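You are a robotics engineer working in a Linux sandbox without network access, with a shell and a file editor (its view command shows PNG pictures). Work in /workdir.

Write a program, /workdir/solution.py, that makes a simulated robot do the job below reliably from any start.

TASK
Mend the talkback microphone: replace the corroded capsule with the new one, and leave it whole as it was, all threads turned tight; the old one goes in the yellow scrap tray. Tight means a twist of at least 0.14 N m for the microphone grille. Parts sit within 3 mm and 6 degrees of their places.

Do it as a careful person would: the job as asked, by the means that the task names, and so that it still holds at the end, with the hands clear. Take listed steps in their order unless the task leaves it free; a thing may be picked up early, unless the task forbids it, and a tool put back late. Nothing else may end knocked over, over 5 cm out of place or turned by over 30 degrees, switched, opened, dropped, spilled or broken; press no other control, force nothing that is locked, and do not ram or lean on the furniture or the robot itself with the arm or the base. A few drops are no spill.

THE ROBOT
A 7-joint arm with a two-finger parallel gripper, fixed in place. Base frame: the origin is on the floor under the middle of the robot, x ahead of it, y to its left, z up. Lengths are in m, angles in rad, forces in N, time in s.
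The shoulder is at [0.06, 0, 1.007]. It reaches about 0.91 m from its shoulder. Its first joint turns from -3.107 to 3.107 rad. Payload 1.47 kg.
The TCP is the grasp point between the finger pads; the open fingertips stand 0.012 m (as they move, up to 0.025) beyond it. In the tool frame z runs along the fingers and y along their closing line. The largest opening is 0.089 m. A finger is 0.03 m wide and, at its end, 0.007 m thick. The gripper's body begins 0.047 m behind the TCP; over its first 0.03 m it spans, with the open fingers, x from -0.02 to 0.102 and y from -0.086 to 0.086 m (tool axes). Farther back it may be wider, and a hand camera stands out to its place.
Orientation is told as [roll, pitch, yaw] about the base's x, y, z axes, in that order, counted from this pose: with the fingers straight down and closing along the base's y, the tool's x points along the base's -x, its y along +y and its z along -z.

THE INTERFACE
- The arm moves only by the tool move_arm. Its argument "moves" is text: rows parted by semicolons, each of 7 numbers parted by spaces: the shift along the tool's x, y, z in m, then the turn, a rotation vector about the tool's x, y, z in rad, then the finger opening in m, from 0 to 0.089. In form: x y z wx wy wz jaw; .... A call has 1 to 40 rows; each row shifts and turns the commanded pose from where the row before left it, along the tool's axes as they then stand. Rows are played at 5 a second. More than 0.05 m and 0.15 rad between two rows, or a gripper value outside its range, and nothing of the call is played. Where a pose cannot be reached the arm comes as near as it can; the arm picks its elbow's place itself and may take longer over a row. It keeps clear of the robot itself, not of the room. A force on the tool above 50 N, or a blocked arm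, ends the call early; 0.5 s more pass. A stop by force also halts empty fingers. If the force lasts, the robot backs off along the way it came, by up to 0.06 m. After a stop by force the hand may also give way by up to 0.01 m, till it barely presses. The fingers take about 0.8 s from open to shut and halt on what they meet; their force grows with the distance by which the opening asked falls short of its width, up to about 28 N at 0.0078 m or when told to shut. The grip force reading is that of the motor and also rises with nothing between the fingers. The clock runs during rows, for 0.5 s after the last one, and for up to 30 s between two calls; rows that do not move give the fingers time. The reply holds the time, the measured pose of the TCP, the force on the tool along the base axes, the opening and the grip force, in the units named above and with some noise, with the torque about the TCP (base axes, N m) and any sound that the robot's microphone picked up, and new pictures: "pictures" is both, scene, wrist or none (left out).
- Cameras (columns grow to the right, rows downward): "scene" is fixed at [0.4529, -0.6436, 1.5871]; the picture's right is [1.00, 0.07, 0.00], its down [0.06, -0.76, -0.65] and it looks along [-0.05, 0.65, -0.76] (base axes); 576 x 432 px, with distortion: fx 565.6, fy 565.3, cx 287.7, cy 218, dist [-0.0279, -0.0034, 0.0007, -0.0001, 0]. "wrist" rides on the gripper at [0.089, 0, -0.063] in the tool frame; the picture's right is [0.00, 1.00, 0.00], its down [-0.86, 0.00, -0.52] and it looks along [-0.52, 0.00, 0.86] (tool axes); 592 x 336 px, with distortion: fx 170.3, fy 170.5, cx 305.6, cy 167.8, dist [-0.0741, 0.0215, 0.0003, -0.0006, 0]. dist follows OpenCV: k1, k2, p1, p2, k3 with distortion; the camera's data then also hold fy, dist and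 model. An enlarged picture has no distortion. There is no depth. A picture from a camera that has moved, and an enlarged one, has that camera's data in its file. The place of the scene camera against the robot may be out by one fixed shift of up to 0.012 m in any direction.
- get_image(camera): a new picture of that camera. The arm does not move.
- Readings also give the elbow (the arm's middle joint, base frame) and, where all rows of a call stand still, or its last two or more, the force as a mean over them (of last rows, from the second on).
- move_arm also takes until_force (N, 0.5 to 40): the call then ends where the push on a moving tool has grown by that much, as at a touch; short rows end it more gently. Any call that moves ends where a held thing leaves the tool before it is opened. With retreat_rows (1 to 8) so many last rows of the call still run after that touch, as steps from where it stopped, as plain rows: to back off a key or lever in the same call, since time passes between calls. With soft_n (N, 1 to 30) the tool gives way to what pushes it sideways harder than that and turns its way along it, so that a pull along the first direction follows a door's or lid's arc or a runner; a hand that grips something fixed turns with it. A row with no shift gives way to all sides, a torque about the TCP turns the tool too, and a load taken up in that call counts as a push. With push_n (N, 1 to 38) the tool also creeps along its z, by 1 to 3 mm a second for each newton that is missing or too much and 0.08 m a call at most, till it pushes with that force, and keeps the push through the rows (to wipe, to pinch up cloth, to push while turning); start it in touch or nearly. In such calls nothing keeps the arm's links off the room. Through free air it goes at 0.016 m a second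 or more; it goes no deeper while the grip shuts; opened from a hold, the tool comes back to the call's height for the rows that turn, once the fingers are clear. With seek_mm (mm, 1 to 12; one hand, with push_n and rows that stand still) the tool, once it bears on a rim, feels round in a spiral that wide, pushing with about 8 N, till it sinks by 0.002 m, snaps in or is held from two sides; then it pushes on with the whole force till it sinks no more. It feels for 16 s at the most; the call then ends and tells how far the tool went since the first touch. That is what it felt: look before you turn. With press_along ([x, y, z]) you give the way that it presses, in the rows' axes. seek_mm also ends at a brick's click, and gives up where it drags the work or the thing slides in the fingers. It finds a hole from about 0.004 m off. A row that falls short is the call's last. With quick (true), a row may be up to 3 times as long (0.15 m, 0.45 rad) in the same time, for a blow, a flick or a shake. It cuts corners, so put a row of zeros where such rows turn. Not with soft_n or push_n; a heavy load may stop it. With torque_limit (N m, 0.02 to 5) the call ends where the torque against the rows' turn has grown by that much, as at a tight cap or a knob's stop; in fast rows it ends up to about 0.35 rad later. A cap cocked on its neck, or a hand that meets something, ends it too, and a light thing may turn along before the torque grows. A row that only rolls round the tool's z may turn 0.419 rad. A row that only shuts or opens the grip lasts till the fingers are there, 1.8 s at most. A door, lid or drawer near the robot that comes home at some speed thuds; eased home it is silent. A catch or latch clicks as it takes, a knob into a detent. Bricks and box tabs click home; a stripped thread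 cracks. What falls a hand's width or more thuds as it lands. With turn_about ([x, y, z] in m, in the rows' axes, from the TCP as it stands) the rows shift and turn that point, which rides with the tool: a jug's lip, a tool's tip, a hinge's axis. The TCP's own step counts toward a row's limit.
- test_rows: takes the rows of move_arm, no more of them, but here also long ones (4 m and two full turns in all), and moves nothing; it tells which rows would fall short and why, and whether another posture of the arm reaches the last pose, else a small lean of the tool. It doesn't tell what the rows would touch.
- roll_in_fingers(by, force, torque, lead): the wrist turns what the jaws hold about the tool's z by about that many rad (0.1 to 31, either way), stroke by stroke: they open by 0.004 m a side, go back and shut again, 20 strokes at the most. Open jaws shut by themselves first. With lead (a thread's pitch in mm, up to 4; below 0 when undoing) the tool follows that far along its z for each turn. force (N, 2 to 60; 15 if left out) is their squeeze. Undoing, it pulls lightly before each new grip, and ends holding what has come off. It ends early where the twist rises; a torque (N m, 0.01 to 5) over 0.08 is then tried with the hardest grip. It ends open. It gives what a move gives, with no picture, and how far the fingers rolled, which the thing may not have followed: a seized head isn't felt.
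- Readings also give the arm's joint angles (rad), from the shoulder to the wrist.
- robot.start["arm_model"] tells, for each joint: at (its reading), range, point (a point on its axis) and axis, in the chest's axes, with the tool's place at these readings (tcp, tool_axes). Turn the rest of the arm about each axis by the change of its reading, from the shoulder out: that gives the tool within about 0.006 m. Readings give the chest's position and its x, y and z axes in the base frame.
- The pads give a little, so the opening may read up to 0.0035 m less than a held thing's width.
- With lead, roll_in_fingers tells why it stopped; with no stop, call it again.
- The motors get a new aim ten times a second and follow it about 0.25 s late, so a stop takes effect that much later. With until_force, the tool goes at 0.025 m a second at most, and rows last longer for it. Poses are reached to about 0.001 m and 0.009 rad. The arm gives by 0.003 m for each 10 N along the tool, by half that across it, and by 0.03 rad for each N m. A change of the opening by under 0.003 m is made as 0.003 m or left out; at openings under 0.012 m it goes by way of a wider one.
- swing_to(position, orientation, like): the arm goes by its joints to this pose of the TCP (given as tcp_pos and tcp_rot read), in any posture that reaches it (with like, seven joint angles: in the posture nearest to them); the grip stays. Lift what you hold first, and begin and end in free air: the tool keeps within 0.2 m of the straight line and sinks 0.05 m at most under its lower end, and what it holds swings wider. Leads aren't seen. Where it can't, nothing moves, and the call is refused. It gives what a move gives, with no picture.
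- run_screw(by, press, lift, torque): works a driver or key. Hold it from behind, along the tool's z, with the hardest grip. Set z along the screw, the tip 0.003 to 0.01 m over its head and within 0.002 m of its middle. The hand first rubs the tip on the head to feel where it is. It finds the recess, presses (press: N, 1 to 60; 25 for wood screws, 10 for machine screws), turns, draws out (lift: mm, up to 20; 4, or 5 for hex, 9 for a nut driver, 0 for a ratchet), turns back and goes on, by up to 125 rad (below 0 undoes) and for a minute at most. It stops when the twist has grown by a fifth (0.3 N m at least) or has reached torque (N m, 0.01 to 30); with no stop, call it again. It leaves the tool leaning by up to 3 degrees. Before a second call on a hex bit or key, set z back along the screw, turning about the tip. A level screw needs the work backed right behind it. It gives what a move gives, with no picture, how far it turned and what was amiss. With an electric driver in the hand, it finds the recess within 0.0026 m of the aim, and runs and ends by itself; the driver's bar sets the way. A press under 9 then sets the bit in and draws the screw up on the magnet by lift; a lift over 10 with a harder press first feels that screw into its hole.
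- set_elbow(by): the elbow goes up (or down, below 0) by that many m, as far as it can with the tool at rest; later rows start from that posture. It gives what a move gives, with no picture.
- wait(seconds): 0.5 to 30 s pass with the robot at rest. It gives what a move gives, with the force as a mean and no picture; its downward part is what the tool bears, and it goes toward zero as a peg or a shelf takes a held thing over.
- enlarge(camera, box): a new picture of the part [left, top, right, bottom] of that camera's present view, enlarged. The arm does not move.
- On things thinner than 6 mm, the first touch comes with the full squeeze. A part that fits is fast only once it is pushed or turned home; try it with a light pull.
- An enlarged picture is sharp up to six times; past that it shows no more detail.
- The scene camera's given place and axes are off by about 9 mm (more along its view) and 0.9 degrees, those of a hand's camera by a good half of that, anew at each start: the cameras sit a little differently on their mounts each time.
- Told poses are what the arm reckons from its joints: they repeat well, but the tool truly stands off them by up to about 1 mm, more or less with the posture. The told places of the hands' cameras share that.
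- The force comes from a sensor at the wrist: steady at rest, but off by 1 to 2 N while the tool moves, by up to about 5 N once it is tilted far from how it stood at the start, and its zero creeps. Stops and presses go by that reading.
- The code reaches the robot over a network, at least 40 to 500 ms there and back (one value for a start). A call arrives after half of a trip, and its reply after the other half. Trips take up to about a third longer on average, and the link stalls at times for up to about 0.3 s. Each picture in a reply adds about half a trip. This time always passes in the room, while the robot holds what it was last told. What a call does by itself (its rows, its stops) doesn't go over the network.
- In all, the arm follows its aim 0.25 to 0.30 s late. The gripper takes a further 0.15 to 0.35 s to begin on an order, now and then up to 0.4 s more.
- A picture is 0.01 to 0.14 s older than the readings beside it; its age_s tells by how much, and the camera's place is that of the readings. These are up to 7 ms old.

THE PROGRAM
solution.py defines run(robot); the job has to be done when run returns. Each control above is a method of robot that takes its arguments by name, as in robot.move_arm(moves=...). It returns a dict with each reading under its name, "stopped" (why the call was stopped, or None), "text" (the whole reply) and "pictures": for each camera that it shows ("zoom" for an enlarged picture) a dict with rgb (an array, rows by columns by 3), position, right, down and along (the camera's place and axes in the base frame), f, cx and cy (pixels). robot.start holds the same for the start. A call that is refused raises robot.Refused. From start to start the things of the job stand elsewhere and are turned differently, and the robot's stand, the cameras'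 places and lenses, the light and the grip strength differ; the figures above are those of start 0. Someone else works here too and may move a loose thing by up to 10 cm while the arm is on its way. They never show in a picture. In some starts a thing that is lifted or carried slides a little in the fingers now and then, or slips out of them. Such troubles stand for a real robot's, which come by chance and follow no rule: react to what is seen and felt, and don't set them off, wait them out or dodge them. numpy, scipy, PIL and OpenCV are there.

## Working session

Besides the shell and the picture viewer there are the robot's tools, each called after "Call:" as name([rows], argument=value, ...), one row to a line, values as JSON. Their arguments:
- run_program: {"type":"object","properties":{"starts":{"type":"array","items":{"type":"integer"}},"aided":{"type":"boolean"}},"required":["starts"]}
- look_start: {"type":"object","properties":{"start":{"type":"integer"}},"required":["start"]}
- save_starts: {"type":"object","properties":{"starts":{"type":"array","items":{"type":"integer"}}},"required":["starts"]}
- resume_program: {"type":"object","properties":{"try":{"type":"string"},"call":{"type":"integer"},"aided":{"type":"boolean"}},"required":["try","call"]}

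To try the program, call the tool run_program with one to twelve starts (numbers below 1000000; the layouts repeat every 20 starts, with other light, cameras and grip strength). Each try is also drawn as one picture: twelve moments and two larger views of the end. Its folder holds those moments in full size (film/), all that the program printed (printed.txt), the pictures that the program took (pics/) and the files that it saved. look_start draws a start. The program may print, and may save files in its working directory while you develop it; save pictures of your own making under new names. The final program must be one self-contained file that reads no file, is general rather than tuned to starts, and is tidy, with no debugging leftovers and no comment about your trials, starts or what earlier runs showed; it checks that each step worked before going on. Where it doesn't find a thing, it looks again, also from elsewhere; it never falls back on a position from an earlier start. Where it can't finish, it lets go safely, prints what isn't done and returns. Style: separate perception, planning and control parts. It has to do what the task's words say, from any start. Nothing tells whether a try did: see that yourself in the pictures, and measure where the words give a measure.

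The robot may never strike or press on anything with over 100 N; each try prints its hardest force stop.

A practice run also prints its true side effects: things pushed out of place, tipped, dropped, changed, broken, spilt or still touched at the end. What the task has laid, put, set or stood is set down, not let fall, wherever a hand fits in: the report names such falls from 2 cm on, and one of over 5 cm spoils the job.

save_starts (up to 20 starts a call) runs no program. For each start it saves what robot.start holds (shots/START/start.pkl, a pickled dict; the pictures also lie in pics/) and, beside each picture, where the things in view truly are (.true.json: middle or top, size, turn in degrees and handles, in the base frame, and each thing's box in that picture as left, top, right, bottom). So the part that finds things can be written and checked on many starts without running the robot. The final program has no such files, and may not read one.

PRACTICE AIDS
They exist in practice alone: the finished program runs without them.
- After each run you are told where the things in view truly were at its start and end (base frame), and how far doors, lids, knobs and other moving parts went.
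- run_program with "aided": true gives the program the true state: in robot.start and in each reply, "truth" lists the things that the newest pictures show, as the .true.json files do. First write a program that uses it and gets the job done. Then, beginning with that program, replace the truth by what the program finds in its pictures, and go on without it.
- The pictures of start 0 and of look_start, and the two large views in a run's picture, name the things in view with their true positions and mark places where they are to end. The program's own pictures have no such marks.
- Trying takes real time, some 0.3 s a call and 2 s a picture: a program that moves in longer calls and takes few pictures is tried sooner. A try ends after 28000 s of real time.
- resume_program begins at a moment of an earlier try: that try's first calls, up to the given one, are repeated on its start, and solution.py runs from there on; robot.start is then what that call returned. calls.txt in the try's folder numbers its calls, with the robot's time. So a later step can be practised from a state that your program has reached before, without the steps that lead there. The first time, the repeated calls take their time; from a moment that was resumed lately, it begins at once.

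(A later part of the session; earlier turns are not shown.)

View /workdir/runs/022_start302/film.png

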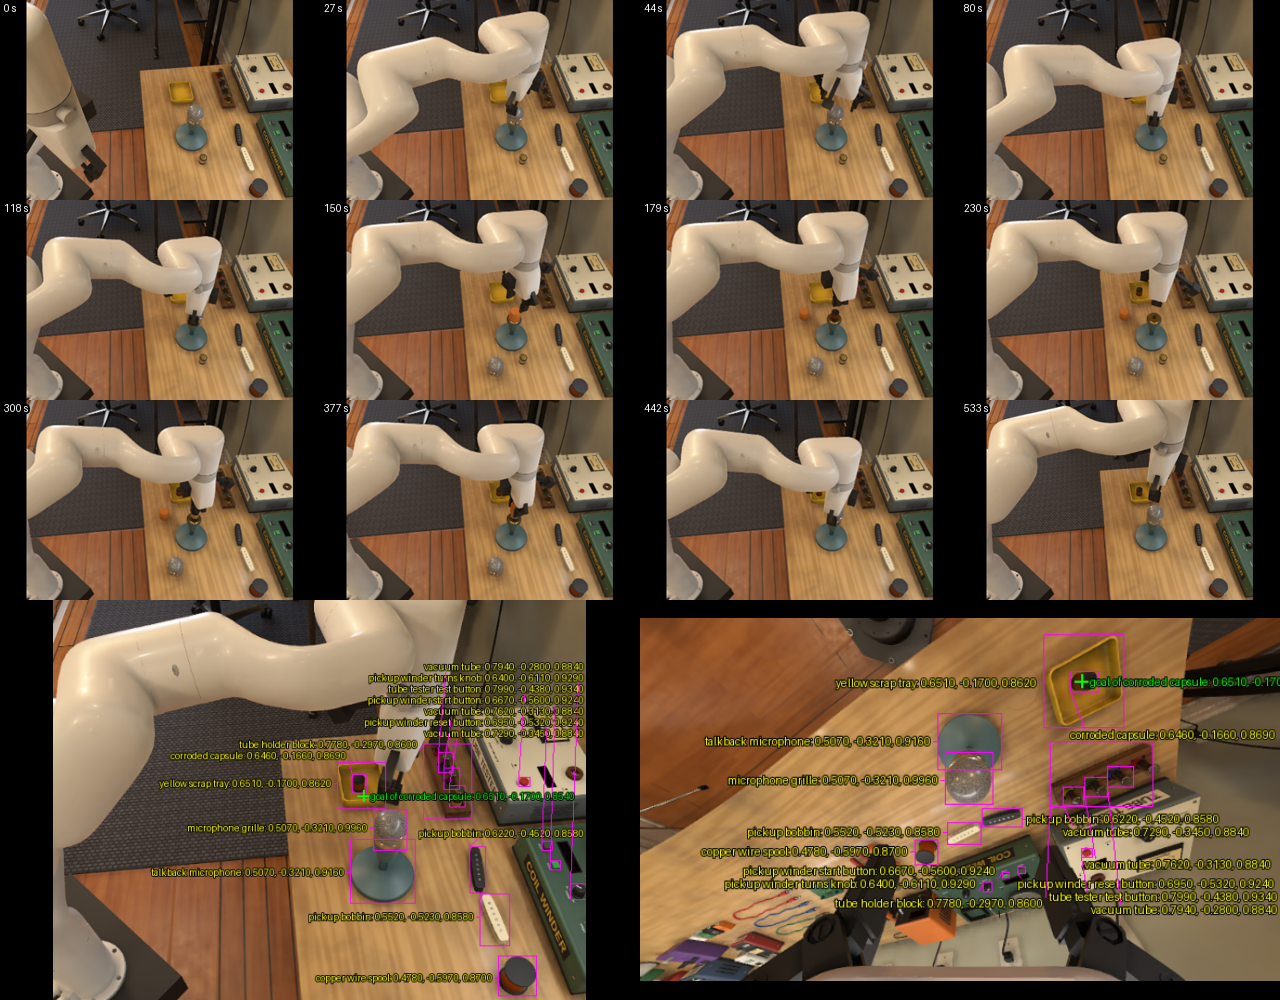

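```bash
cd /workdir; cp solution.py dev/good_v1.py; tail -8 runs/021_start235/calls.txt | cut -c1-150; grep -n "Done" runs/021_start235/log.txt | while IFS=: read n rest; do echo "$(sed -n "1,${n}p" runs/021_start235/log.txt | grep -o '^#[0-9]*' | tail -1) $rest"; done
```

```text
261 527.1 s move_arm
262 528.5 s move_arm
263 530.0 s move_arm
264 531.4 s move_arm
265 532.9 s move_arm
266 534.3 s move_arm
267 535.8 s move_arm
268 537.2 s move_arm
#24 Done: find the microphone, the tray and the new capsule.
#68 Done: unscrew the grille.
#88 Done: lift off the liner.
#116 Done: pull the corroded capsule.
#116 Done: put the corroded capsule in the scrap tray.
#147 Done: set the new capsule on its peg.
#176 Done: press the new capsule home.
#208 Done: put the liner back.
#256 Done: screw the grille on.
#265 Done: turn the grille tight.
```

```bash
cd /workdir && ls && ls dev runs | head -100 && diff solution.py dev/good_v1.py && wc -l solution.py
```

```text
__pycache__
aided1.py
aided2.py
aided3.py
build.sh
ctx.sh
dev
dev_bak1
lg.sh
lib.py
lib2.py
pics
pr.sh
runs
sheet.py
shots
solution.py
start0
tmp
dev:
bundle.py
col.py
common.py
debug_tail.py
ed.py
exp1.py
good_v1.py
p0_head.py
p1_things.py
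p2_see.py
p3_plan.py
p4_control.py
p5_job.py
t1.py
t10.py
t11.py
t12.py
t13.py
t2.py
t3.py
t4.py
t5.py
t6.py
t7.py
t8.py
t9.py

runs:
002_start3
003_start3
004_start3
005_start3
006_start3
007_start3
008_start3
009_start3
010_start3
011_start3
012_start0
013_start0
014_start106
014_start129
014_start21
014_start42
014_start64
014_start85
015_start64
016_start150
016_start153
016_start167
016_start171
016_start172
016_start174
016_start176
016_start179
017_start200
017_start201
017_start216
018_start200
019_start220
019_start221
019_start222
019_start223
019_start231
019_start236
020_start224
020_start225
020_start227
020_start228
020_start229
020_start230
020_start232
020_start233
021_start226
021_start233
021_start234
021_start235
021_start237
021_start238
021_start239
021_start241
022_start302
022_start303
1514 solution.py
```

```bash
cd /workdir && sed -n 1,520p solution.py
```

```text
"""Mends the talkback microphone.

The grille is unscrewed and the foam liner lifted off, the corroded capsule goes into the scrap
tray, the new capsule is pressed home, and liner and grille go back on, the grille turned tight.

The file has four parts: the things, perception, planning and control; the job is at its end.
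Lengths are in m, angles in rad, forces in N, all in the robot's base frame unless noted.
"""
from collections import namedtuple
from itertools import combinations

import cv2
import numpy as np
from scipy.spatial.transform import Rotation

X, Y, UP = np.eye(3)


def unit(vector):
    return vector / np.maximum(np.linalg.norm(vector, axis=-1, keepdims=True), 1e-12)


def turn(vector):
    """The matrix of a rotation vector."""
    return Rotation.from_rotvec(vector).as_matrix()


def wrap(angle):
    return (angle + np.pi) % (2 * np.pi) - np.pi


def heading(angle):
    return np.array([np.cos(angle), np.sin(angle), 0.0])


def bearing(vector):
    return np.arctan2(vector[1], vector[0])


def at_height(point, height):
    return np.array([point[0], point[1], height])


def level_distance(a, b):
    return np.linalg.norm((np.asarray(a) - b)[..., :2], axis=-1)


def grid(half, step):
    """Level offsets that fill a disc."""
    line = np.arange(-round(half / step), round(half / step) + 1) * step
    points = np.stack(np.meshgrid(line, line, [0.0]), -1).reshape(-1, 3)
    return points[np.linalg.norm(points, axis=1) <= half + 1e-9]


class Pose(namedtuple("Pose", "point axes")):
    """A frame: its origin, and its axes as the columns of a matrix."""

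    @property
    def axis(self):
        return self.axes[:, 2]

    @property
    def lean(self):
        return np.arccos(np.clip(self.axis[2], -1, 1))

    def place(self, points):
        return self.point + np.asarray(points) @ self.axes.T

    def local(self, points):
        return (np.asarray(points) - self.point) @ self.axes

    def carry(self, other):
        """Where a pose that is given in this frame stands."""
        return Pose(self.place(other.point), self.axes @ other.axes)

    def inverse(self):
        return Pose(-self.point @ self.axes, self.axes.T)

    def shifted(self, offset):
        return Pose(self.point + offset, self.axes)


def upright(point):
    return Pose(np.array(point, float), np.eye(3))


# ---------------------------------------------------------------------------------------------
# The things
# ---------------------------------------------------------------------------------------------

# Colours as tints: brightness, redness and yellowness against those of the bench's wood.
# Chrome mirrors the bench.
WOOD = CHROME = (0.0, 0.0, 0.0)
TEAL = (-0.18, -1.22, -0.52)
BLACK = (-0.58, -0.20, -0.16)
ORANGE = (-0.18, 0.90, 0.57)
MESH = (-0.12, -0.55, -0.45)
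YELLOW = (-0.11, 0.06, 1.20)
GOLD = (-0.02, 0.04, 0.75)
BRASS = (-0.20, 0.22, 0.72)
RUST = (-0.65, 1.30, 0.80)
TARNISH = (-0.16, 0.05, 0.03)


class Solid:
    """A solid about the z axis. Its profile runs from foot to top in rows of radius (mm), height (mm)
    and the colour of the band that follows. It is round unless a section scales the radius by angle."""

    SECTORS = 72

    def __init__(self, profile, section=np.ones_like):
        self.profile, self.section = profile, section
        knots, colours = [], []
        for (r0, z0, colour), (r1, z1, _) in zip(profile, profile[1:]):
            pieces = int(np.ceil(np.hypot(r1 - r0, z1 - z0) / 2.5))
            knots += list(np.linspace((r0, z0), (r1, z1), pieces, endpoint=False))
            colours += [colour] * pieces
        self.knots = np.array(knots + [profile[-1][:2]]) / 1000
        self.colours = np.array(colours)
        self.radius, self.height = self.knots.max(0)
        angles = np.arange(self.SECTORS) * 2 * np.pi / self.SECTORS
        self.corners = self._spin(angles)
        self.rims = self._spin(angles + np.pi / self.SECTORS)
        self.faces = (self.rims[1:] + self.rims[:-1]) / 2
        self.around = np.roll(self.corners, -1, 1) - self.corners
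        self.normals = unit(np.cross(unit(self.around[1:] + self.around[:-1]), np.diff(self.rims, axis=0)))
        self.hull = self.corners[:, ::6].reshape(-1, 3)

    def _spin(self, angles):
        r, z = self.knots[:, :1] * self.section(angles), self.knots[:, 1:]
        return np.stack(np.broadcast_arrays(r * np.cos(angles), r * np.sin(angles), z), -1)

    def middle(self, pose):
        return pose.place(UP * self.height / 2)

    def contains(self, points, skin=0.0):
        """Which points lie deeper than skin inside."""
        x, y, z = np.moveaxis(points, -1, 0)
        girth = np.interp(z, self.knots[1:-1, 1], self.knots[1:-1, 0]) * self.section(np.arctan2(y, x))
        return (z > skin) & (z < self.height - skin) & (np.hypot(x, y) < girth - skin)

    def blocks(self, starts, directions, skin=0.0004):
        """Which rays run through the solid."""
        steps = np.arange(0.002, 1.5 * np.hypot(self.height, 2 * self.radius), 0.002)
        return self.contains(starts[:, None] + directions[:, None] * steps[:, None], skin).any(1)

    def facing(self, eye):
        return np.einsum("kjc,kjc->kj", self.normals, eye - self.faces) > 0

    def edges(self, eye):
        """The outline and the colour borders seen from eye, in the solid's frame: points, their
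        tangents, a point on the inner side of each, and the inner and the outer colour."""
        seen = self.facing(eye)
        colour = np.broadcast_to(self.colours[:, None], self.faces.shape)
        rims = (self.rims[1:-1], self.around[1:-1], lambda a: a[:-1], lambda a: a[1:])
        seams = ((self.corners[1:] + self.corners[:-1]) / 2, np.diff(self.corners, axis=0),
                 lambda a: np.roll(a, 1, 1), lambda a: a)
        found = []
        for points, tangents, one, other in (rims, seams):
            border = one(seen) & other(seen) & (one(colour) != other(colour)).any(-1)
            for inner, outer, pick in ((one, other, border | one(seen) & ~other(seen)),
                                       (other, one, other(seen) & ~one(seen))):
                beyond = np.where(border[pick][:, None], outer(colour)[pick], WOOD)
                inside = inner(self.faces)[pick] - 0.002 * inner(self.normals)[pick] * ~border[pick][:, None]
                found.append((points[pick], tangents[pick], inside, inner(colour)[pick], beyond, border[pick]))
        points, tangents, inside, inner, outer, border = (np.concatenate(a) for a in zip(*found))
        sight = unit(eye - points)
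        keep = (np.linalg.norm(inner - outer, axis=1) > 0.3) & (np.linalg.norm(np.cross(unit(tangents), sight), axis=1) > 0.3)
        keep &= ~self.blocks(points, sight) & (border | ~self.blocks(points, -sight))
        return points[keep], tangents[keep], inside[keep], inner[keep], outer[keep]


def capsule(side, face):
    return Solid([(0, 0, BLACK), (12, 0, BLACK), (12, 7.4, side), (12, 27.4, BLACK), (12, 30.8, BLACK),
                  (10, 30.8, face), (0, 30.8, face)])


NEW, OLD = capsule(CHROME, GOLD), capsule(RUST, TARNISH)
LINER = Solid([(0, 0, BLACK), (14, 0, ORANGE), (18.4, 0, ORANGE), (18.4, 31.4, ORANGE), (15.9, 36.4, ORANGE),
               (8.5, 38.5, ORANGE), (0, 38.5, ORANGE)])
GRILLE = Solid([(0, 0, MESH), (21, 0, CHROME), (24.7, 0, CHROME), (24.7, 10.1, MESH), (25.6, 21, MESH),
                (26.6, 24.7, CHROME), (27.2, 24.7, CHROME), (27.2, 28.7, MESH), (26.4, 34, MESH),
                (24.4, 44.5, MESH), (17.7, 53, MESH), (8, 56, MESH), (0, 57.2, MESH)])

BODY = [(0, 0, TEAL), (57.8, 0, TEAL), (57.8, 9.8, TEAL), (52, 11, TEAL), (7.5, 24, TEAL), (7.5, 59, TEAL),
        (9.6, 59, TEAL), (17.7, 73, TEAL), (24.3, 108, TEAL), (24.3, 118, TEAL)]
THREAD = [(20.8, 118, BRASS), (20.8, 125, BRASS)]
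PEG = [(5.1, 125, BLACK), (5.1, 131, BLACK), (4.5, 132, BLACK), (0, 132, BLACK)]
SHOULDER, DECK = 0.118, 0.125


def topped(below, part, height):
    """The microphone with a part on it."""
    side = [row for row in part.profile if row[1] > 0 or row[0] == max(r for r, z, _ in part.profile if z == 0)]
    return Solid(below + [(r, z + 1000 * height, colour) for r, z, colour in side])


BARE = Solid(BODY + THREAD + PEG)
WITH_OLD, WITH_NEW, WITH_LINER = (topped(BODY + THREAD, part, DECK) for part in (OLD, NEW, LINER))
WHOLE = topped(BODY, GRILLE, SHOULDER)
TRAY_FLOOR = 0.004
TRAY = Solid([(0, 0, YELLOW), (43, 0, YELLOW), (44, 25, YELLOW), (41, 25, YELLOW), (40, 4, YELLOW), (0, 4, YELLOW)],
             lambda a: (np.cos(a) ** 8 / 1.11 ** 8 + np.sin(a) ** 8) ** -0.125)


def rest(solid, axes):
    """The solid turned so, with its middle over the origin and its lowest point on the level."""
    pose = Pose(np.zeros(3), axes)
    return pose.shifted(-at_height(solid.middle(pose), pose.place(solid.corners)[..., 2].min()))


def toppled(solid, tilt=np.pi / 2):
    """The poses of a solid on its side, and on its head."""
    return [rest(solid, turn(UP * yaw) @ turn(Y * tilt)) for yaw in np.arange(24) * np.pi / 12] + [rest(solid, turn(Y * np.pi))]


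class Thing:
    """A thing of the job and its last known pose. `stress` weighs the three tints by how well they
    give it away; `standing` and `lying` are the ways in which it may rest on the bench."""

    def __init__(self, name, solid, stress=(1, 1, 1), standing=None, lying=()):
        self.name, self.solid, self.stress = name, solid, np.array(stress, np.float32)
        self.standing, self.lying = standing or [upright((0, 0, 0))], list(lying)
        self.pose = None

    @property
    def middle(self):
        return self.solid.middle(self.pose)

    @property
    def hull(self):
        return self.pose.place(self.solid.hull)


class Part(Thing):
    """A part of the microphone. Seated, its top is at the height `top` above the bench; without it,
    the microphone ends at the height `below`."""

    def __init__(self, name, solid, seat, below, stress=(1, 1, 1), soft=False):
        super().__init__(name, solid, stress, lying=toppled(solid))
        self.top, self.below, self.soft = seat + solid.height, below, soft
        self.width = 2 * solid.radius

# ---------------------------------------------------------------------------------------------
# Perception
# ---------------------------------------------------------------------------------------------

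BENCH_LEVELS = np.arange(0.65, 1.0, 0.08)
TINT = np.array([[1 / 6, 1 / 6, 1 / 6], [3, -3, 0], [0, 1.5, -1.5]], np.float32)


def fingertip(opening):
    """How far the fingertips stand beyond the TCP."""
    return 0.025 - 0.013 * (opening / 0.089) ** 2


class Camera:
    """What is learnt about a camera: the error of its mount and how the bench's wood looks in it."""

    def __init__(self):
        self.mount = upright((0, 0, 0))
        self.wood = np.array([165.0, 125.0, 80.0])


class View:
    """A picture, the camera that took it and, in `hidden`, the pixels that are of no use."""

    def __init__(self, picture, camera):
        self.camera = camera
        self.rgb = np.asarray(picture["rgb"], np.float32)
        self.told = Pose(np.array(picture["position"], float),
                         np.array([picture[key] for key in ("right", "down", "along")], float).T)
        self.focal = np.array([picture["f"], picture.get("fy") or picture["f"]])
        self.centre = np.array([picture["cx"], picture["cy"]])
        self.lens = np.zeros(5) if picture.get("dist") is None else np.array(picture["dist"], float)
        self.size = np.array(self.rgb.shape[1::-1])
        self.hidden = np.zeros(self.rgb.shape[:2], np.uint8)
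        self._tints = {}

    @property
    def eye(self):
        return self.told.carry(self.camera.mount)

    def project(self, points, eye=None):
        """The pixels of points; those behind the camera fall far outside the picture."""
        local = (eye or self.eye).local(points)
        x, y = np.moveaxis(local[..., :2] / np.maximum(local[..., 2:], 1e-4), -1, 0)
        k1, k2, p1, p2, k3 = self.lens
        rr = np.minimum(x * x + y * y, 6.0)
        scale = 1 + rr * (k1 + rr * (k2 + rr * k3))
        bent = np.stack([x * scale + 2 * p1 * x * y + p2 * (rr + 2 * x * x),
                         y * scale + 2 * p2 * x * y + p1 * (rr + 2 * y * y)], -1)
        return np.where(local[..., 2:] > 1e-4, np.clip(bent * self.focal + self.centre, -1e4, 1e4), -1e4)

    def on_level(self, pixels, height):
        """Where the rays of pixels meet a level plane; far off where they do not."""
        matrix = np.array([[self.focal[0], 0, self.centre[0]], [0, self.focal[1], self.centre[1]], [0, 0, 1]])
        flat = cv2.undistortPoints(np.array(pixels, float).reshape(-1, 1, 2), matrix, self.lens)[:, 0]
        rays = np.c_[flat, np.ones(len(flat))] @ self.eye.axes.T
        return self.eye.point + rays * ((height - self.eye.point[2]) / np.minimum(rays[:, 2:], -1e-3))

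    def scale(self, point):
        """Pixels per m at a point."""
        return self.focal[0] / max(self.eye.local(point)[2], 0.02)

    def tints(self, blur=0.7):
        blur = max(0.7, round(blur * 2) / 2)
        key = (blur, *self.camera.wood)
        if key not in self._tints:
            ratio = (cv2.GaussianBlur(self.rgb, (0, 0), blur) + 4) / (self.camera.wood + 4)
            self._tints[key] = (np.log(ratio) @ TINT.T).astype(np.float32)
        return self._tints[key]

    def shows(self, pixels):
        """Which pixels lie in the picture and are not hidden."""
        inside = ((pixels >= 1) & (pixels <= self.size - 2)).all(-1)
        return inside & (sample(self.hidden, pixels, cv2.INTER_NEAREST) == 0)

    def hide(self, points, margin=0.001):
        """Hides what lies behind the hull of the points."""
        points = np.reshape(points, (-1, 3))
        points = points[self.eye.local(points)[:, 2] > 0.01]
        if len(points) >= 3:
            hull = cv2.convexHull(self.project(points).round().astype(np.int32))
            cv2.fillConvexPoly(self.hidden, hull, 1)
            cv2.polylines(self.hidden, [hull], True, 1, 1 + int(2 * margin * self.scale(points.mean(0))))

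    def hide_microphone(self, pose):
        base = WHOLE.hull[:, 2] < 0.025
        self.hide(pose.place(WHOLE.hull[base]))
        self.hide(pose.place(WHOLE.hull[~base]), 0.003)

    def hide_fingers(self, tool, opening):
        tip, pad = fingertip(opening), opening / 2
        for side in (-1, 1):
            for front, back, thick in ((tip, tip - 0.02, 0.007), (tip - 0.014, -0.045, 0.016)):
                self.hide(tool.place([(x, side * y, z) for x in (-0.015, 0.015) for y in (pad, pad + thick)
                                      for z in (front, back)]))


def sample(image, pixels, method=cv2.INTER_LINEAR):
    flat = np.reshape(pixels, (-1, 2)).astype(np.float32)
    padded = np.zeros((len(flat) // 1024 + 1, 1024, 2), np.float32)
    padded.reshape(-1, 2)[:len(flat)] = flat
    values = cv2.remap(image, padded, None, method, borderMode=cv2.BORDER_REPLICATE)
    return values.reshape(-1, *image.shape[2:])[:len(flat)].reshape(np.shape(pixels)[:-1] + image.shape[2:])


Outline = namedtuple("Outline", "points pixels normals inner outer")


def outline(solid, pose, view):
    """The edges of a solid in a view; the normals point from the inner colour to the outer."""
    points, tangents, inside, inner, outer = solid.edges(pose.local(view.eye.point))
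    pixels = view.project(pose.place(points))
    along = unit(view.project(pose.place(points + 0.01 * tangents)) - pixels)
    normals = along[:, ::-1] * [1, -1]
    normals *= np.sign(np.sum(normals * (pixels - view.project(pose.place(inside))), 1))[:, None]
    return Outline(points, pixels, normals, inner, outer)


def contrast(inner_tints, outer_tints, expected):
    """How much of the expected step in colour is there: 1 for all of it."""
    return np.sum((inner_tints - outer_tints) * expected, -1) / np.sum(expected ** 2, -1)


def find_edges(solid, pose, view, reach):
    """Looks for each edge of the solid within reach of where it should be. Gives the outline,
    how far off each edge was found (in pixels), and a weight for it."""
    edge = outline(solid, pose, view)
    if not len(edge.points):
        return edge, np.zeros(0), np.zeros(0)
    scale = view.scale(pose.place(edge.points).mean(0))
    step = max(0.5, reach * scale / 20)
    gap = max(2, round(0.0007 * scale / step))
    count = int(np.ceil(reach * scale / step)) + 1
    offsets = np.arange(-count - gap, count + gap + 1) * step
    probes = edge.pixels[:, None] + edge.normals[:, None] * offsets[:, None]
    tints, usable = sample(view.tints(0.0004 * scale), probes), view.shows(probes)
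    strength = contrast(tints[:, :-2 * gap], tints[:, 2 * gap:], (edge.inner - edge.outer)[:, None])
    strength *= usable[:, :-2 * gap] & usable[:, 2 * gap:]
    offsets = offsets[gap:-gap]
    best = 1 + np.argmax((np.minimum(strength, 0.6 + 0.4 * strength) * (1 - 0.5 * (offsets / offsets[-1]) ** 2))[:, 1:-1], 1)
    before, peak, after = (strength[np.arange(len(best)), best + i] for i in (-1, 0, 1))
    shift = np.clip((before - after) / np.minimum(2 * (before + after - 2 * peak), -1e-6), -1, 1)
    weight = np.clip((peak - 0.15) / 0.35, 0, 1) * (before > 0) * (after > 0)
    shown = usable[:, count] & usable[:, count + 2 * gap]
    return Outline(*(a[shown] for a in edge)), (offsets[best] + shift * step)[shown], weight[shown]


Fit = namedtuple("Fit", "pose match edges")


def align(solid, pose, views, slack, frame=np.eye(3), reach=0.004, mount_slack=None):
    """Fits a solid to its edges in the views. The slack tells how far it may be expected to shift
    along and turn about the frame's axes. With mount_slack the camera's mount is fitted too."""
    camera = views[0].camera
    mount = camera.mount
    slack = np.r_[slack, np.zeros(6) if mount_slack is None else mount_slack]
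    free = np.flatnonzero(slack)
    pivot = solid.middle(pose)

    def unpack(values):
        change = np.zeros(12)
        change[free] = values * slack[free]
        axes = turn(frame @ change[3:6]) @ pose.axes
        moved = Pose(pivot + frame @ change[:3] - axes[:, 2] * solid.height / 2, axes)
        return moved, mount.carry(Pose(change[6:9], turn(change[9:])))

    def misses(values):
        moved, tried = unpack(values)
        return np.concatenate([
            (np.sum((view.project(moved.place(edge.points), view.told.carry(tried)) - edge.pixels) * edge.normals, 1)
             - offsets) / view.scale(pivot) for view, (edge, offsets, _) in zip(views, found)])

    values = np.zeros(len(free))
    for span in np.maximum(reach * 0.6 ** np.arange(6), 0.001):
        moved, camera.mount = unpack(values)
        found = [find_edges(solid, moved, view, span) for view in views]
        weight = np.concatenate([weights for _, _, weights in found])
        if len(weight) < 12:
            return Fit(pose, 0.0, 0)
        for _ in range(4):
            miss = misses(values)
            slope = np.stack([(misses(values + 0.01 * step) - miss) / 0.01 for step in np.eye(len(free))], 1)
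            trust = weight / (1 + (miss / (0.25 * span)) ** 2) ** 2 / 0.001 ** 2
            values -= np.linalg.solve(slope.T @ (slope * trust[:, None]) + np.eye(len(free)),
                                      slope.T @ (trust * miss) + values)
    moved, camera.mount = unpack(values)
    return Fit(moved, np.mean(weight * (np.abs(misses(values)) < 0.0007)), len(weight))


def bare_wood(view):
    """Which pixels show the bench: large patches of its colour."""
    light, red, yellow = np.moveaxis(view.tints(1.0), -1, 0)
    wood = (light > -0.45) & (light < 0.25) & (np.hypot(red - 0.04, yellow - 0.07) < 0.33) & (view.hidden == 0)
    wood = cv2.morphologyEx(wood.astype(np.uint8), cv2.MORPH_OPEN, np.ones((5, 5), np.uint8))
    _, patches, sizes, _ = cv2.connectedComponentsWithStats(wood)
    return wood * (sizes[patches, cv2.CC_STAT_AREA] > 0.015 * wood.size)


def level_grid(centre, half, cell):
    line = np.arange(-round(half / cell), round(half / cell) + 1) * cell
    return centre + np.stack(np.meshgrid(line, line, [0.0], indexing="ij"), -1)[:, :, 0]


def suspects(solid, view, centre, half, count):
    """Places round the centre, on its level, where something of the solid's size has wood about it."""
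    places = level_grid(centre, half, solid.radius / 5)
    pixels = view.project(places + UP * min(solid.height / 2, 0.02))
    shown = view.shows(pixels).astype(np.float32)

    def mean(values, spread):
        return (cv2.GaussianBlur((values * shown).astype(np.float32), (0, 0), spread)
                / (cv2.GaussianBlur(shown, (0, 0), spread) + 0.05))

    light, red, yellow = np.moveaxis(sample(view.tints(), pixels), -1, 0)
    odd = np.clip(np.hypot(red, yellow) / 0.4 + np.abs(light - mean(light, 5)) / 0.15 - 0.7, 0, 1)
    score = (mean(odd, 4) - 0.9 * mean(odd, 10)) * (1.1 - mean(odd, 10)) * shown
    peaks = (score >= cv2.dilate(score, np.ones((9, 9), np.uint8))) & (score > 0.03)
    return places[peaks][np.argsort(-score[peaks])[:count]]


def portrait(solid, pose, view, centre, zoom, half):
    """How the solid would look against wood, in a patch about the given pixel, at the given zoom."""
    fine = 3
    corners = ((view.project(pose.place(solid.corners)) - centre) * zoom + half + 0.5) * fine - 0.5
    ahead = np.roll(corners, -1, 1)
    quads = np.stack([corners[:-1], ahead[:-1], ahead[1:], corners[1:]], 2).round().astype(np.int32)
    seen = solid.facing(pose.local(view.eye.point))
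    patch = np.zeros(((2 * half + 1) * fine,) * 2 + (3,), np.float32)
    for band, colour in enumerate(solid.colours):
        cv2.fillPoly(patch, list(quads[band, seen[band]]), colour.tolist())
    patch = cv2.resize(patch, (2 * half + 1,) * 2, interpolation=cv2.INTER_AREA)
    return cv2.GaussianBlur(patch, (0, 0), max(0.8, 1.0 * zoom))


def sweep(thing, view, poses, place, play):
    """Slides each pose over the bench within play of a place. Gives the best likeness, up to 1, and its pose."""
    solid, poses = thing.solid, [pose.shifted(place) for pose in poses]
    middle = solid.middle(poses[0])
    centre, scale = view.project(middle), view.scale(middle)
    zoom = 14 / (solid.radius * scale)
    half = int(1.3 * zoom * max(np.abs(view.project(pose.place(solid.hull)) - centre).max() for pose in poses[::3])) + 1
    margin = int(play * scale * zoom) + 1
    if half > 100:
        return 0.0, poses[0]
    pixels = centre + level_grid(0, half + margin, 1)[..., 1::-1] / zoom
    seen = sample(view.tints(0.8 / zoom), pixels) * view.shows(pixels)[..., None] * thing.stress
    best = (0.0, poses[0])
    for pose in poses:
        model = portrait(solid, pose, view, centre, zoom, half) * thing.stress
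        energy = np.sum((model - model.mean((0, 1))) ** 2) + 1e-6
        gain = cv2.matchTemplate(seen, model, cv2.TM_CCOEFF) / energy
        likeness = cv2.matchTemplate(seen, model, cv2.TM_CCOEFF_NORMED) * np.clip(gain / 0.6, 0, 1)
        _, score, _, peak = cv2.minMaxLoc(likeness)
        if score > best[0]:
            start, end = view.on_level([centre, centre + (np.array(peak) - margin) / zoom], solid.middle(pose)[2])
            best = (score, pose.shifted(end - start))
    return best


def candidates(thing, view, centre, half, poses, count=8):
    """Scored guesses at where the thing is in a wide view, the best first."""
    guesses = [sweep(thing, view, poses, place, 0.012 + thing.solid.radius / 3)
               for place in suspects(thing.solid, view, centre, half, count)]
    return sorted(guesses, key=lambda guess: -guess[0])


def refine(solid, pose, view):
    """Fits a solid that rests on the bench, and may also swivel if it lies on its side."""
    return align(solid, pose, [view], [0.004, 0.004, 0, 0, 0, 0.2 * (abs(pose.axis[2]) < 0.5)])


def recognise(thing, view, place, play):
    """How a thing rests near a place, from a close view: a score, up to 1, and the pose."""
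    def refined(score, pose):
        fit = refine(thing.solid, pose, view)
        return (score + fit.match) / 2, fit.pose
```

```bash
cd /workdir && sed -n 520,1010p solution.py
```

```text
    standing = sweep(thing, view, thing.standing, place, play)
    if not thing.lying:
        return standing
    standing = refined(*standing)
    if standing[0] > 0.85:
        return standing
    lying = sorted((sweep(thing, view, [pose], place, play) for pose in thing.lying), key=lambda guess: -guess[0])
    return max([standing] + [refined(*guess) for guess in lying[:8]], key=lambda guess: guess[0])


def wood_around(views, foot):
    """The colour of the bench round the microphone's base."""
    ring = foot + np.array([r * heading(a) for r in (0.075, 0.09, 0.105) for a in np.arange(0, 2 * np.pi, 0.1)])
    return np.median(np.concatenate([sample(v.rgb, v.project(ring))[v.shows(v.project(ring))] for v in views]), 0)


def spot_microphone(microphone, view):
    """Tries the microphone on each spot that is less red than its surroundings, with the bench at
    several levels. Gives the best likeness and its pose."""
    red = view.tints()[..., 1] * (view.hidden == 0)
    guesses = [(0.0, None)]
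    for spread in (6, 13):
        spot = cv2.GaussianBlur(red, (0, 0), 2.5 * spread) - cv2.GaussianBlur(red, (0, 0), spread)
        peaks = spot >= cv2.dilate(spot, np.ones((2 * spread + 1,) * 2, np.uint8))
        for pixel in np.argwhere(peaks)[np.argsort(-spot[peaks])[:6], ::-1]:
            places = [view.on_level([pixel], level + 0.015)[0] - 0.015 * UP for level in BENCH_LEVELS]
            guesses += [sweep(microphone, view, microphone.standing, place, 0.04) for place in places
                        if level_distance(place, 0) < 1.0]
    return max(guesses, key=lambda guess: guess[0])


def crossing(lines):
    """The point nearest to lines that are each given by two points."""
    across = [np.eye(3) - np.outer(unit(b - a), unit(b - a)) for a, b in lines]
    return np.linalg.lstsq(sum(across), sum(m @ a for m, (a, _) in zip(across, lines)), rcond=None)[0]


def pinpoint(lines):
    """Where the best pair of scored sight lines meets at a fair angle, or None."""
    for _, *pair in sorted(((a[0] + b[0], a[1:], b[1:]) for a, b in combinations(lines, 2)), key=lambda row: -row[0]):
        point = crossing(pair)
        rays = [unit(end - start) for start, end in pair]
        if (np.linalg.norm(np.cross(*rays)) > 0.15 and BENCH_LEVELS[0] - 0.1 < point[2] < BENCH_LEVELS[-1] + 0.1
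                and np.linalg.norm(np.cross(point - pair[0][0], rays[0])) < 0.025):
            return point
    return None


def is_bare(view, place, radius):
    """Whether a view leaves no doubt that a disc on the bench is bare."""
    pixels = view.project(place + grid(radius, 0.004))
    pixels = pixels[view.shows(pixels)]
    return len(pixels) == 0 or sample(bare_wood(view), pixels, cv2.INTER_NEAREST).mean() > 0.8


class Chart:
    """The bench round a point, in cells: how high something may stand on each, and which are bare.
    A ray that ends on wood has crossed only free space."""

    CELL, HALF, LAYER, LAYERS = 0.005, 0.55, 0.015, 14

    def __init__(self, centre):
        self.centre = centre
        self.cells = level_grid(centre, self.HALF, self.CELL)
        self.ceiling = np.full(self.cells.shape[:2], self.LAYER * self.LAYERS)
        self.looks, self.votes = np.zeros((2,) + self.ceiling.shape)

    def index(self, points):
        cells = np.round(((points - self.centre)[..., :2] + self.HALF) / self.CELL).astype(int)
        return tuple(np.moveaxis(np.clip(cells, 0, len(self.cells) - 1), -1, 0))

    def add(self, view):
        wood = bare_wood(view)
        near = level_distance(self.cells, view.eye.point) < 0.5
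        for height in np.arange(self.LAYERS) * self.LAYER:
            pixels = view.project(self.cells + height * UP)
            shown = view.shows(pixels) & near
            free = shown & (sample(wood, pixels, cv2.INTER_NEAREST) > 0)
            self.ceiling[free] = np.minimum(self.ceiling[free], height)
            if height == 0:
                self.looks += shown
                self.votes += free

    def forget(self, thing):
        """Takes a thing off the chart: loose things are kept track of by their poses."""
        under = np.zeros(self.ceiling.shape, np.uint8)
        under[self.index(thing.pose.place(thing.solid.corners))] = 1
        under = cv2.dilate(under, np.ones((7, 7), np.uint8)) > 0
        self.ceiling[under], self.looks[under], self.votes[under] = 0, 2, 2

    def doubt(self, point):
        """Marks a place as unfit to stand things on."""
        self.votes[level_distance(self.cells, point) < 0.02] = 0

    @property
    def bare(self):
        bare = ((self.votes >= 2) & (self.votes >= 0.5 * self.looks)).astype(np.uint8)
        return cv2.morphologyEx(bare, cv2.MORPH_CLOSE, np.ones((2, 2), np.uint8)) > 0

    def heights(self, things):
        """The heights with these things on the bench. The gap between robot and bench is free."""
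        reach = level_distance(self.cells, 0)
        sector = ((np.arctan2(self.cells[..., 1], self.cells[..., 0]) + np.pi) / 0.05).astype(int)
        edge = np.full(sector.max() + 1, np.inf)
        np.minimum.at(edge, sector[self.bare], reach[self.bare])
        heights = np.where(np.isfinite(edge[sector]) & (reach < edge[sector] + 0.02), 0, self.ceiling)
        for thing in things:
            points = thing.pose.place(thing.solid.corners).reshape(-1, 3)
            np.maximum.at(heights, self.index(points), points[:, 2] - self.centre[2])
        return heights


# ---------------------------------------------------------------------------------------------
# Planning
# ---------------------------------------------------------------------------------------------

ARM_ROOT = np.array([0.06, 0.0, 1.007])
FINGERS_DOWN = np.diag([-1.0, 1.0, -1.0])
PITCHES = (0.0, 0.35, -0.35, 0.7, 1.0)
TIP_GAP = 0.0035


def hand(point, yaw, pitch=0.0):
    """A pose of the tool. A pitch above zero raises the camera."""
    return Pose(np.array(point, float), turn(UP * yaw) @ turn(Y * pitch) @ FINGERS_DOWN)


def attitude(tool):
    """The yaw and the pitch of the tool."""
    return wrap(bearing(tool.axes[:, 1]) - np.pi / 2), np.arcsin(tool.axes[2, 0])


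def yaw_for(point, wrist):
    """The yaw over a point at which the last joint stands at about the angle `wrist`."""
    return bearing(point - ARM_ROOT) + np.pi - wrist


def in_reach(tool):
    arm = tool.point - 0.247 * tool.axis - ARM_ROOT
    along = arm @ tool.axis
    return np.hypot(along, np.linalg.norm(arm - along * tool.axis) - 0.076) < 0.641


def drawn_in(tool):
    """The pose, brought toward the robot as far as it takes to reach it."""
    while not in_reach(tool) and level_distance(tool.point, ARM_ROOT) > 0.2:
        tool = tool.shifted(-0.002 * heading(bearing(tool.point - ARM_ROOT)))
    return tool


def descent(tool, height):
    """The way down to a pose from a height: upright, or along the edge of the arm's reach."""
    rise = max(height - tool.point[2], 0.0)
    return [drawn_in(tool.shifted(UP * z)) for z in np.linspace(rise, 0, int(np.ceil(rise / 0.02)) + 1)]


def crossover(start, wrist, goal):
    """The way between two poses in free air, turning the way round that the last joint has room for."""
    (yaw, pitch), (goal_yaw, goal_pitch) = attitude(start), attitude(goal)
    swing = wrap(bearing(goal.point - ARM_ROOT) - bearing(start.point - ARM_ROOT))
    spin = min(wrap(goal_yaw - yaw) + 2 * np.pi * np.arange(-1, 2), key=lambda spin: abs(wrist + swing - spin))
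    count = int(max(np.linalg.norm(goal.point - start.point) / 0.025, (abs(spin) + abs(goal_pitch - pitch)) / 0.13)) + 1
    return [drawn_in(hand(start.point + share * (goal.point - start.point), yaw + share * spin,
                          pitch + share * (goal_pitch - pitch))) for share in np.arange(1, count + 1) / count]


def hand_points(opening):
    """Points on the outside of the fingers, knuckles, body, camera and wrist, in the tool's frame."""
    pad, tip = opening / 2, fingertip(opening)
    blocks = [((-0.015, 0.015), (pad, pad + 0.007), (tip, tip - 0.014)),
              ((-0.015, 0, 0.015), (pad + 0.016,), (tip - 0.02, -0.02)),
              ((-0.018, 0.018), (pad + 0.02, pad + 0.042), (-0.04, -0.07)),
              ((-0.035, 0, 0.035), (0, 0.03, 0.06), (-0.07, -0.11)),
              ((0.04, 0.07, 0.102), (0, 0.025), (-0.047, -0.08, -0.12)),
              ((-0.06,), (0, 0.03), (-0.08, -0.12)),
              ((-0.05, 0, 0.05), (0, 0.05), (-0.16, -0.2, -0.25, -0.3))]
    return np.array([(x, side * y, z) for xs, ys, zs in blocks for x in xs for y in ys for z in zs for side in (-1, 1)])


class Room:
    """How far it is, layer by layer, to whatever stands on the bench."""

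    def __init__(self, chart, things):
        self.chart = chart
        heights = chart.heights(things)
        self.gaps = np.stack([self.distances(heights < layer * chart.LAYER + 0.005) for layer in range(chart.LAYERS + 1)])
        self.elbow_room = self.distances(chart.bare & (heights == 0))

    def distances(self, free):
        return cv2.distanceTransform(free.astype(np.uint8), cv2.DIST_L2, 5) * self.chart.CELL

    def clearance(self, points):
        layer = np.clip((points[..., 2] - self.chart.centre[2] - 0.006) / self.chart.LAYER, 0, self.chart.LAYERS)
        return self.gaps[(layer.astype(int), *self.chart.index(points))]

    def best(self, options, opening, height):
        """Of tool poses with their costs, the cheapest once cramped ways down are charged for."""
        points = hand_points(opening)

        def price(option):
            gaps = np.minimum(self.clearance(np.array([pose.place(points) for pose in descent(option[1], height)])), 0.04)
            return option[0] + 30 * (0.04 - gaps.min()) + 100 * (0.04 - gaps.mean()) + 10 * (gaps.min() < 0.008)

        options = [option for option in options if in_reach(option[1].shifted(0.025 * UP))]
        return min(options, key=price)[1] if options else None

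    def quarter_turn(self, tool, wrist, opening):
        """A quarter turn about the tool's axis that the hand and the last joint have room for, or None."""
        for angle in np.array([-1, 1]) * np.copysign(np.pi / 2, wrist):
            swept = [tool.place(hand_points(opening) @ turn(UP * share * angle).T) for share in np.linspace(0, 1, 7)]
            if abs(wrist + angle) < 2.7 and self.clearance(np.array(swept)).min() > 0.012:
                return angle
        return None

    def parking_places(self, microphone, count=4):
        """Roomy places on bare bench in easy reach, near the microphone but clear of it."""
        cells = self.chart.cells
        apart, reach = level_distance(cells, microphone), level_distance(cells, ARM_ROOT)
        merit = np.minimum(self.elbow_room, 0.08) - 0.15 * apart
        merit[(apart < 0.13) | (reach > 0.62) | (reach < 0.3) | (self.elbow_room < 0.035)] = -np.inf
        places = []
        while len(places) < count and np.isfinite(merit.max()):
            places.append(cells[np.unravel_index(merit.argmax(), merit.shape)])
            merit[level_distance(cells, places[-1]) < 0.05] = -np.inf
        return places


def easy_yaws(point):
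    """Yaws over a point with their costs, which grow toward the ends of the last joint's range."""
    return [(0.02 * wrist ** 2, yaw_for(point, wrist)) for wrist in np.linspace(-2.4, 2.4, 17)]


def viewpoint(point, microphone, side):
    """The tool over a point, with the camera to one side, so that the microphone is out of the way."""
    across = bearing(point - microphone) + side * np.pi / 2
    return drawn_in(hand(point, min(easy_yaws(point), key=lambda option: option[0] - np.cos(option[1] - across))[1]))


def righting(grip):
    """The pitch that stands a held thing most nearly upright, and the lean that is left."""
    wanted = np.arctan2(grip.axis[0], -grip.axis[2])
    pitch = np.clip(wanted, min(PITCHES), max(PITCHES))
    return pitch, abs(wanted - pitch)


def grasps(part, to_stand):
    """Deep grasps across a part that rests on the bench, with their costs. If it is to stand
    afterwards, those are cheap from which it can be stood upright."""
    floor = part.hull[:, 2].min()
    on_end = abs(part.pose.axis[2]) > 0.9
    yaws = easy_yaws(part.middle) if on_end else [
        (3.0 * (abs(wrap(yaw_for(part.middle, yaw))) > 2.6), yaw) for yaw in bearing(part.pose.axis) + np.array([0, np.pi])]
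    pad = grid(0.021, 0.003)[:, [0, 2, 1]]
    pad = pad[np.abs(pad).max(1) < 0.016] + (0, 0, fingertip(part.width) - 0.015)
    for cost, yaw in yaws:
        for pitch in PITCHES:
            tool = hand((0, 0, 0), yaw, pitch)
            tool = tool.shifted(UP * (floor + TIP_GAP - tool.place(pad)[:, 2].min()))
            low = tool.place(pad)[tool.place(pad)[:, 2] < part.middle[2] + 0.004]
            tool = tool.shifted(at_height(part.middle - low.mean(0), 0))
            lean = righting(tool.inverse().carry(part.pose))[1]
            yield cost + 2 * (pitch != 0) + abs(pitch) + 20 * to_stand * max(lean - 0.3, 0), tool


def set_downs(part, grip, place, pitches):
    """Tool poses, with their costs, at which a held part or else the fingers just touch a place."""
    for cost, yaw in easy_yaws(place):
        for pitch in pitches:
            tool = hand((0, 0, 0), yaw, pitch)
            held = tool.carry(grip)
            lowest = min(held.place(part.solid.hull)[:, 2].min(), tool.place(hand_points(part.width))[:, 2].min())
            yield cost + 3 * abs(pitch - pitches[0]), tool.shifted(place - at_height(part.solid.middle(held), lowest))


def lookouts(chart, centre, count):
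    """Places over bare bench from which to look for a thing, spreading out from a centre."""
    cells = chart.cells[chart.bare & (level_distance(chart.cells, ARM_ROOT) < 0.62)
                        & (level_distance(chart.cells, ARM_ROOT) > 0.3)]
    places = []
    while len(places) < count and len(cells):
        places.append(cells[level_distance(cells, centre).argmin()])
        cells = cells[level_distance(cells, places[-1]) > 0.16]
    return places


# ---------------------------------------------------------------------------------------------
# Control
# ---------------------------------------------------------------------------------------------

WIDEST = 0.089
STILL = (0.0,) * 6


class Setback(Exception):
    """A step did not work out; it may on another try."""


def require(condition, trouble):
    if not condition:
        raise Setback(trouble)


class Arm:
    """Moves the arm and the fingers, and keeps the newest readings."""

    def __init__(self, robot):
        self.robot = robot
        self.jaw = min(robot.start["opening"], WIDEST)
        self.sounds = ""
        self._read(robot.start)

    def _read(self, reply):
        self.tool = Pose(np.array(reply["tcp_pos"], float),
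                         Rotation.from_euler("xyz", reply["tcp_rot"]).as_matrix() @ FINGERS_DOWN)
        self.lift = reply.get("mean force", reply["wrist_force"])[2]
        self.twist = reply["wrist_torque"][2]
        self.opening, self.squeeze = reply["opening"], reply["grasp_force"]
        self.wrist = reply["joint angles"][6]
        self.stop = reply["stopped"]
        self.sounds += "".join(line for line in reply["text"].splitlines() if line.startswith("heard"))

    def play(self, rows, **options):
        """Plays rows of shifts and turns, and tells whether they ran to their end."""
        for first in range(0, len(rows), 40):
            moves = "; ".join(" ".join(f"{value:.6f}" for value in (*row, self.jaw)) for row in rows[first:first + 40])
            self._read(self.robot.move_arm(moves=moves, **options))
            if self.stop:
                return False
        return True

    def rows_along(self, path, step):
        rows, last = [], self.tool
        for pose in path:
            change = last.inverse().carry(pose)
            spin = Rotation.from_matrix(change.axes).as_rotvec()
            count = int(max(np.linalg.norm(change.point) / step, np.linalg.norm(spin) / 0.14)) + 1
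            rows += [(*change.point / count @ turn(spin * i / count), *spin / count) for i in range(count)]
            last = pose
        return rows

    def follow(self, path, step):
        """Goes along a path and makes up for what is missing at its end, as it is after a press."""
        for _ in range(3):
            require(self.play(self.rows_along(path, step)), f"the arm was stopped ({self.stop})")
            path, miss = path[-1:], self.tool.inverse().carry(path[-1])
            if np.linalg.norm(miss.point) < 0.004:
                break
        require(np.linalg.norm(miss.point) < 0.012 and miss.lean < 0.1, "the arm fell short")

    def rise(self, height):
        if self.tool.point[2] < height - 0.005:
            self.follow(descent(self.tool, height)[-2::-1], 0.021)

    def travel(self, goal, height):
        """Goes up to the height, across, and down to the goal."""
        self.rise(height)
        down = descent(goal, height)
        self.follow(crossover(self.tool, self.wrist, down[0]), 0.04)
        if len(down) > 1:
            self.follow(down[1:], 0.011)

    def settle(self, goal):
        """Takes up a nearby pose exactly; the arm needs a short run-up for that."""
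        for _ in range(5):
            self.follow([goal.shifted(0.004 * UP), goal], 0.006)
            if level_distance(self.tool.point, goal.point) < 0.0003:
                break

    def lower(self, goal, force):
        """Goes down to a pose, and tells whether it touched something on the way."""
        for _ in range(3):
            before = self.tool.point[2]
            if self.play(self.rows_along(descent(goal, before)[1:] or [goal], 0.0045), until_force=force):
                return False
            require("left the tool" not in self.stop, "the part slipped in the fingers")
            if before - self.tool.point[2] < 0.001:
                break
        return True

    def nudge(self, rise=0.0, roll=0.0):
        """A small move up and about the tool's axis, then a rest to take the force."""
        self.play([(0, 0, -rise, 0, 0, roll)] + [STILL] * 3)

    def roll(self, angle, step, **options):
        """Turns about the tool's axis, clockwise from above, and tells whether it got all the way."""
        count = int(abs(angle) / step) + 1
        return self.play([(0, 0, 0, 0, 0, angle / count)] * count, **options)

    def press(self, force, **options):
        self.play([STILL] * 8, push_n=force, **options)

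    def set_jaw(self, opening, **options):
        self.jaw = min(opening, WIDEST)
        self.play([STILL] * 2, **options)


class Eyes:
    """Takes pictures with the two cameras."""

    def __init__(self, robot, arm):
        self.robot, self.arm = robot, arm
        self.wrist, self.room = Camera(), Camera()
        pictures = robot.start["pictures"]
        self.first = [View(pictures["scene"], self.room), self._from_wrist(pictures["wrist"])]
        self.finder = self.first[1]
        self.seat = arm.tool.inverse().carry(self.finder.told)

    def _from_wrist(self, picture):
        view = View(picture, self.wrist)
        view.hide_fingers(self.arm.tool, self.arm.opening)
        return view

    def scene(self):
        return View(self.robot.get_image(camera="scene")["pictures"]["scene"], self.room)

    def wide(self):
        return self._from_wrist(self.robot.get_image(camera="wrist")["pictures"]["wrist"])

    def close_up(self, points, margin):
        """An enlarged picture from the wrist of some points and a margin round them."""
        eye = self.arm.tool.carry(self.seat).carry(self.wrist.mount)
        pixels = self.finder.project(points, eye)
        low, high = pixels.min(0), pixels.max(0)
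        half = (high - low) / 2 + margin * self.finder.focal / np.linalg.norm(points.mean(0) - eye.point)
        half = np.clip(half, 28, self.finder.size / 2 - 1)
        middle = np.clip((low + high) / 2, half, self.finder.size - 1 - half)
        box = [int(value) for value in (*middle - half, *middle + half)]
        return self._from_wrist(self.robot.enlarge(camera="wrist", box=box)["pictures"]["zoom"])


# ---------------------------------------------------------------------------------------------
# The job
# ---------------------------------------------------------------------------------------------

TRIES = 6
HEADROOM = 0.045
STROKE = 2.65
TIGHT = 0.21


class Handler:
    """Finds, picks up and sets down the things on the bench."""

    def __init__(self, robot):
        self.arm = Arm(robot)
        self.eyes = Eyes(robot, self.arm)
        self.microphone = Thing("microphone", WHOLE)
        self.tray = Thing("scrap tray", TRAY, (0.5, 1, 1),
                          [Pose(np.zeros(3), turn(UP * yaw)) for yaw in np.arange(12) * np.pi / 12])
        self.grille = Part("grille", GRILLE, SHOULDER, WITH_LINER.height)
        self.liner = Part("liner", LINER, DECK, WITH_NEW.height, soft=True)
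        self.old = Part("corroded capsule", OLD, DECK, BARE.height, (2, 0.7, 0.7))
        self.new = Part("new capsule", NEW, DECK, BARE.height, (3, 0.7, 0.7))
        self.chart = self.held = self.grip = None
        self.bench = None
        self.height = self.arm.tool.point[2]

    def others(self, thing):
        """What else is known to be on the bench."""
        things = (self.microphone, self.tray, self.grille, self.liner, self.old, self.new)
        return [other for other in things if other.pose is not None and other not in (thing, self.held)]

    def masked(self, view):
        """Hides the held part, which may have slid down a little."""
        if self.held:
            hull = self.arm.tool.carry(self.grip).place(self.held.solid.hull)
            view.hide([hull, hull - 0.004 * UP], 0.002)
        return view

    def look(self):
        """A wide view of the bench from the wrist; it also goes into the chart."""
        view = self.masked(self.eyes.wide())
        view.hide_microphone(self.microphone.pose)
        self.chart.add(view)
        return view

    def look_at(self, thing, guess, margin):
        view = self.masked(self.eyes.close_up(guess.place(thing.solid.hull), margin))
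        view.hide_microphone(self.microphone.pose)
        return view

    def inspect(self, thing, guess, play):
        """Takes a close look at a guess. If the thing is there, notes its pose."""
        view = self.look_at(thing, guess, play + 0.008)
        score, pose = recognise(thing, view, at_height(thing.solid.middle(guess), self.bench), play)
        if score > 0.45:
            thing.pose = pose
        return score > 0.45

    def visit(self, thing, guess, side):
```

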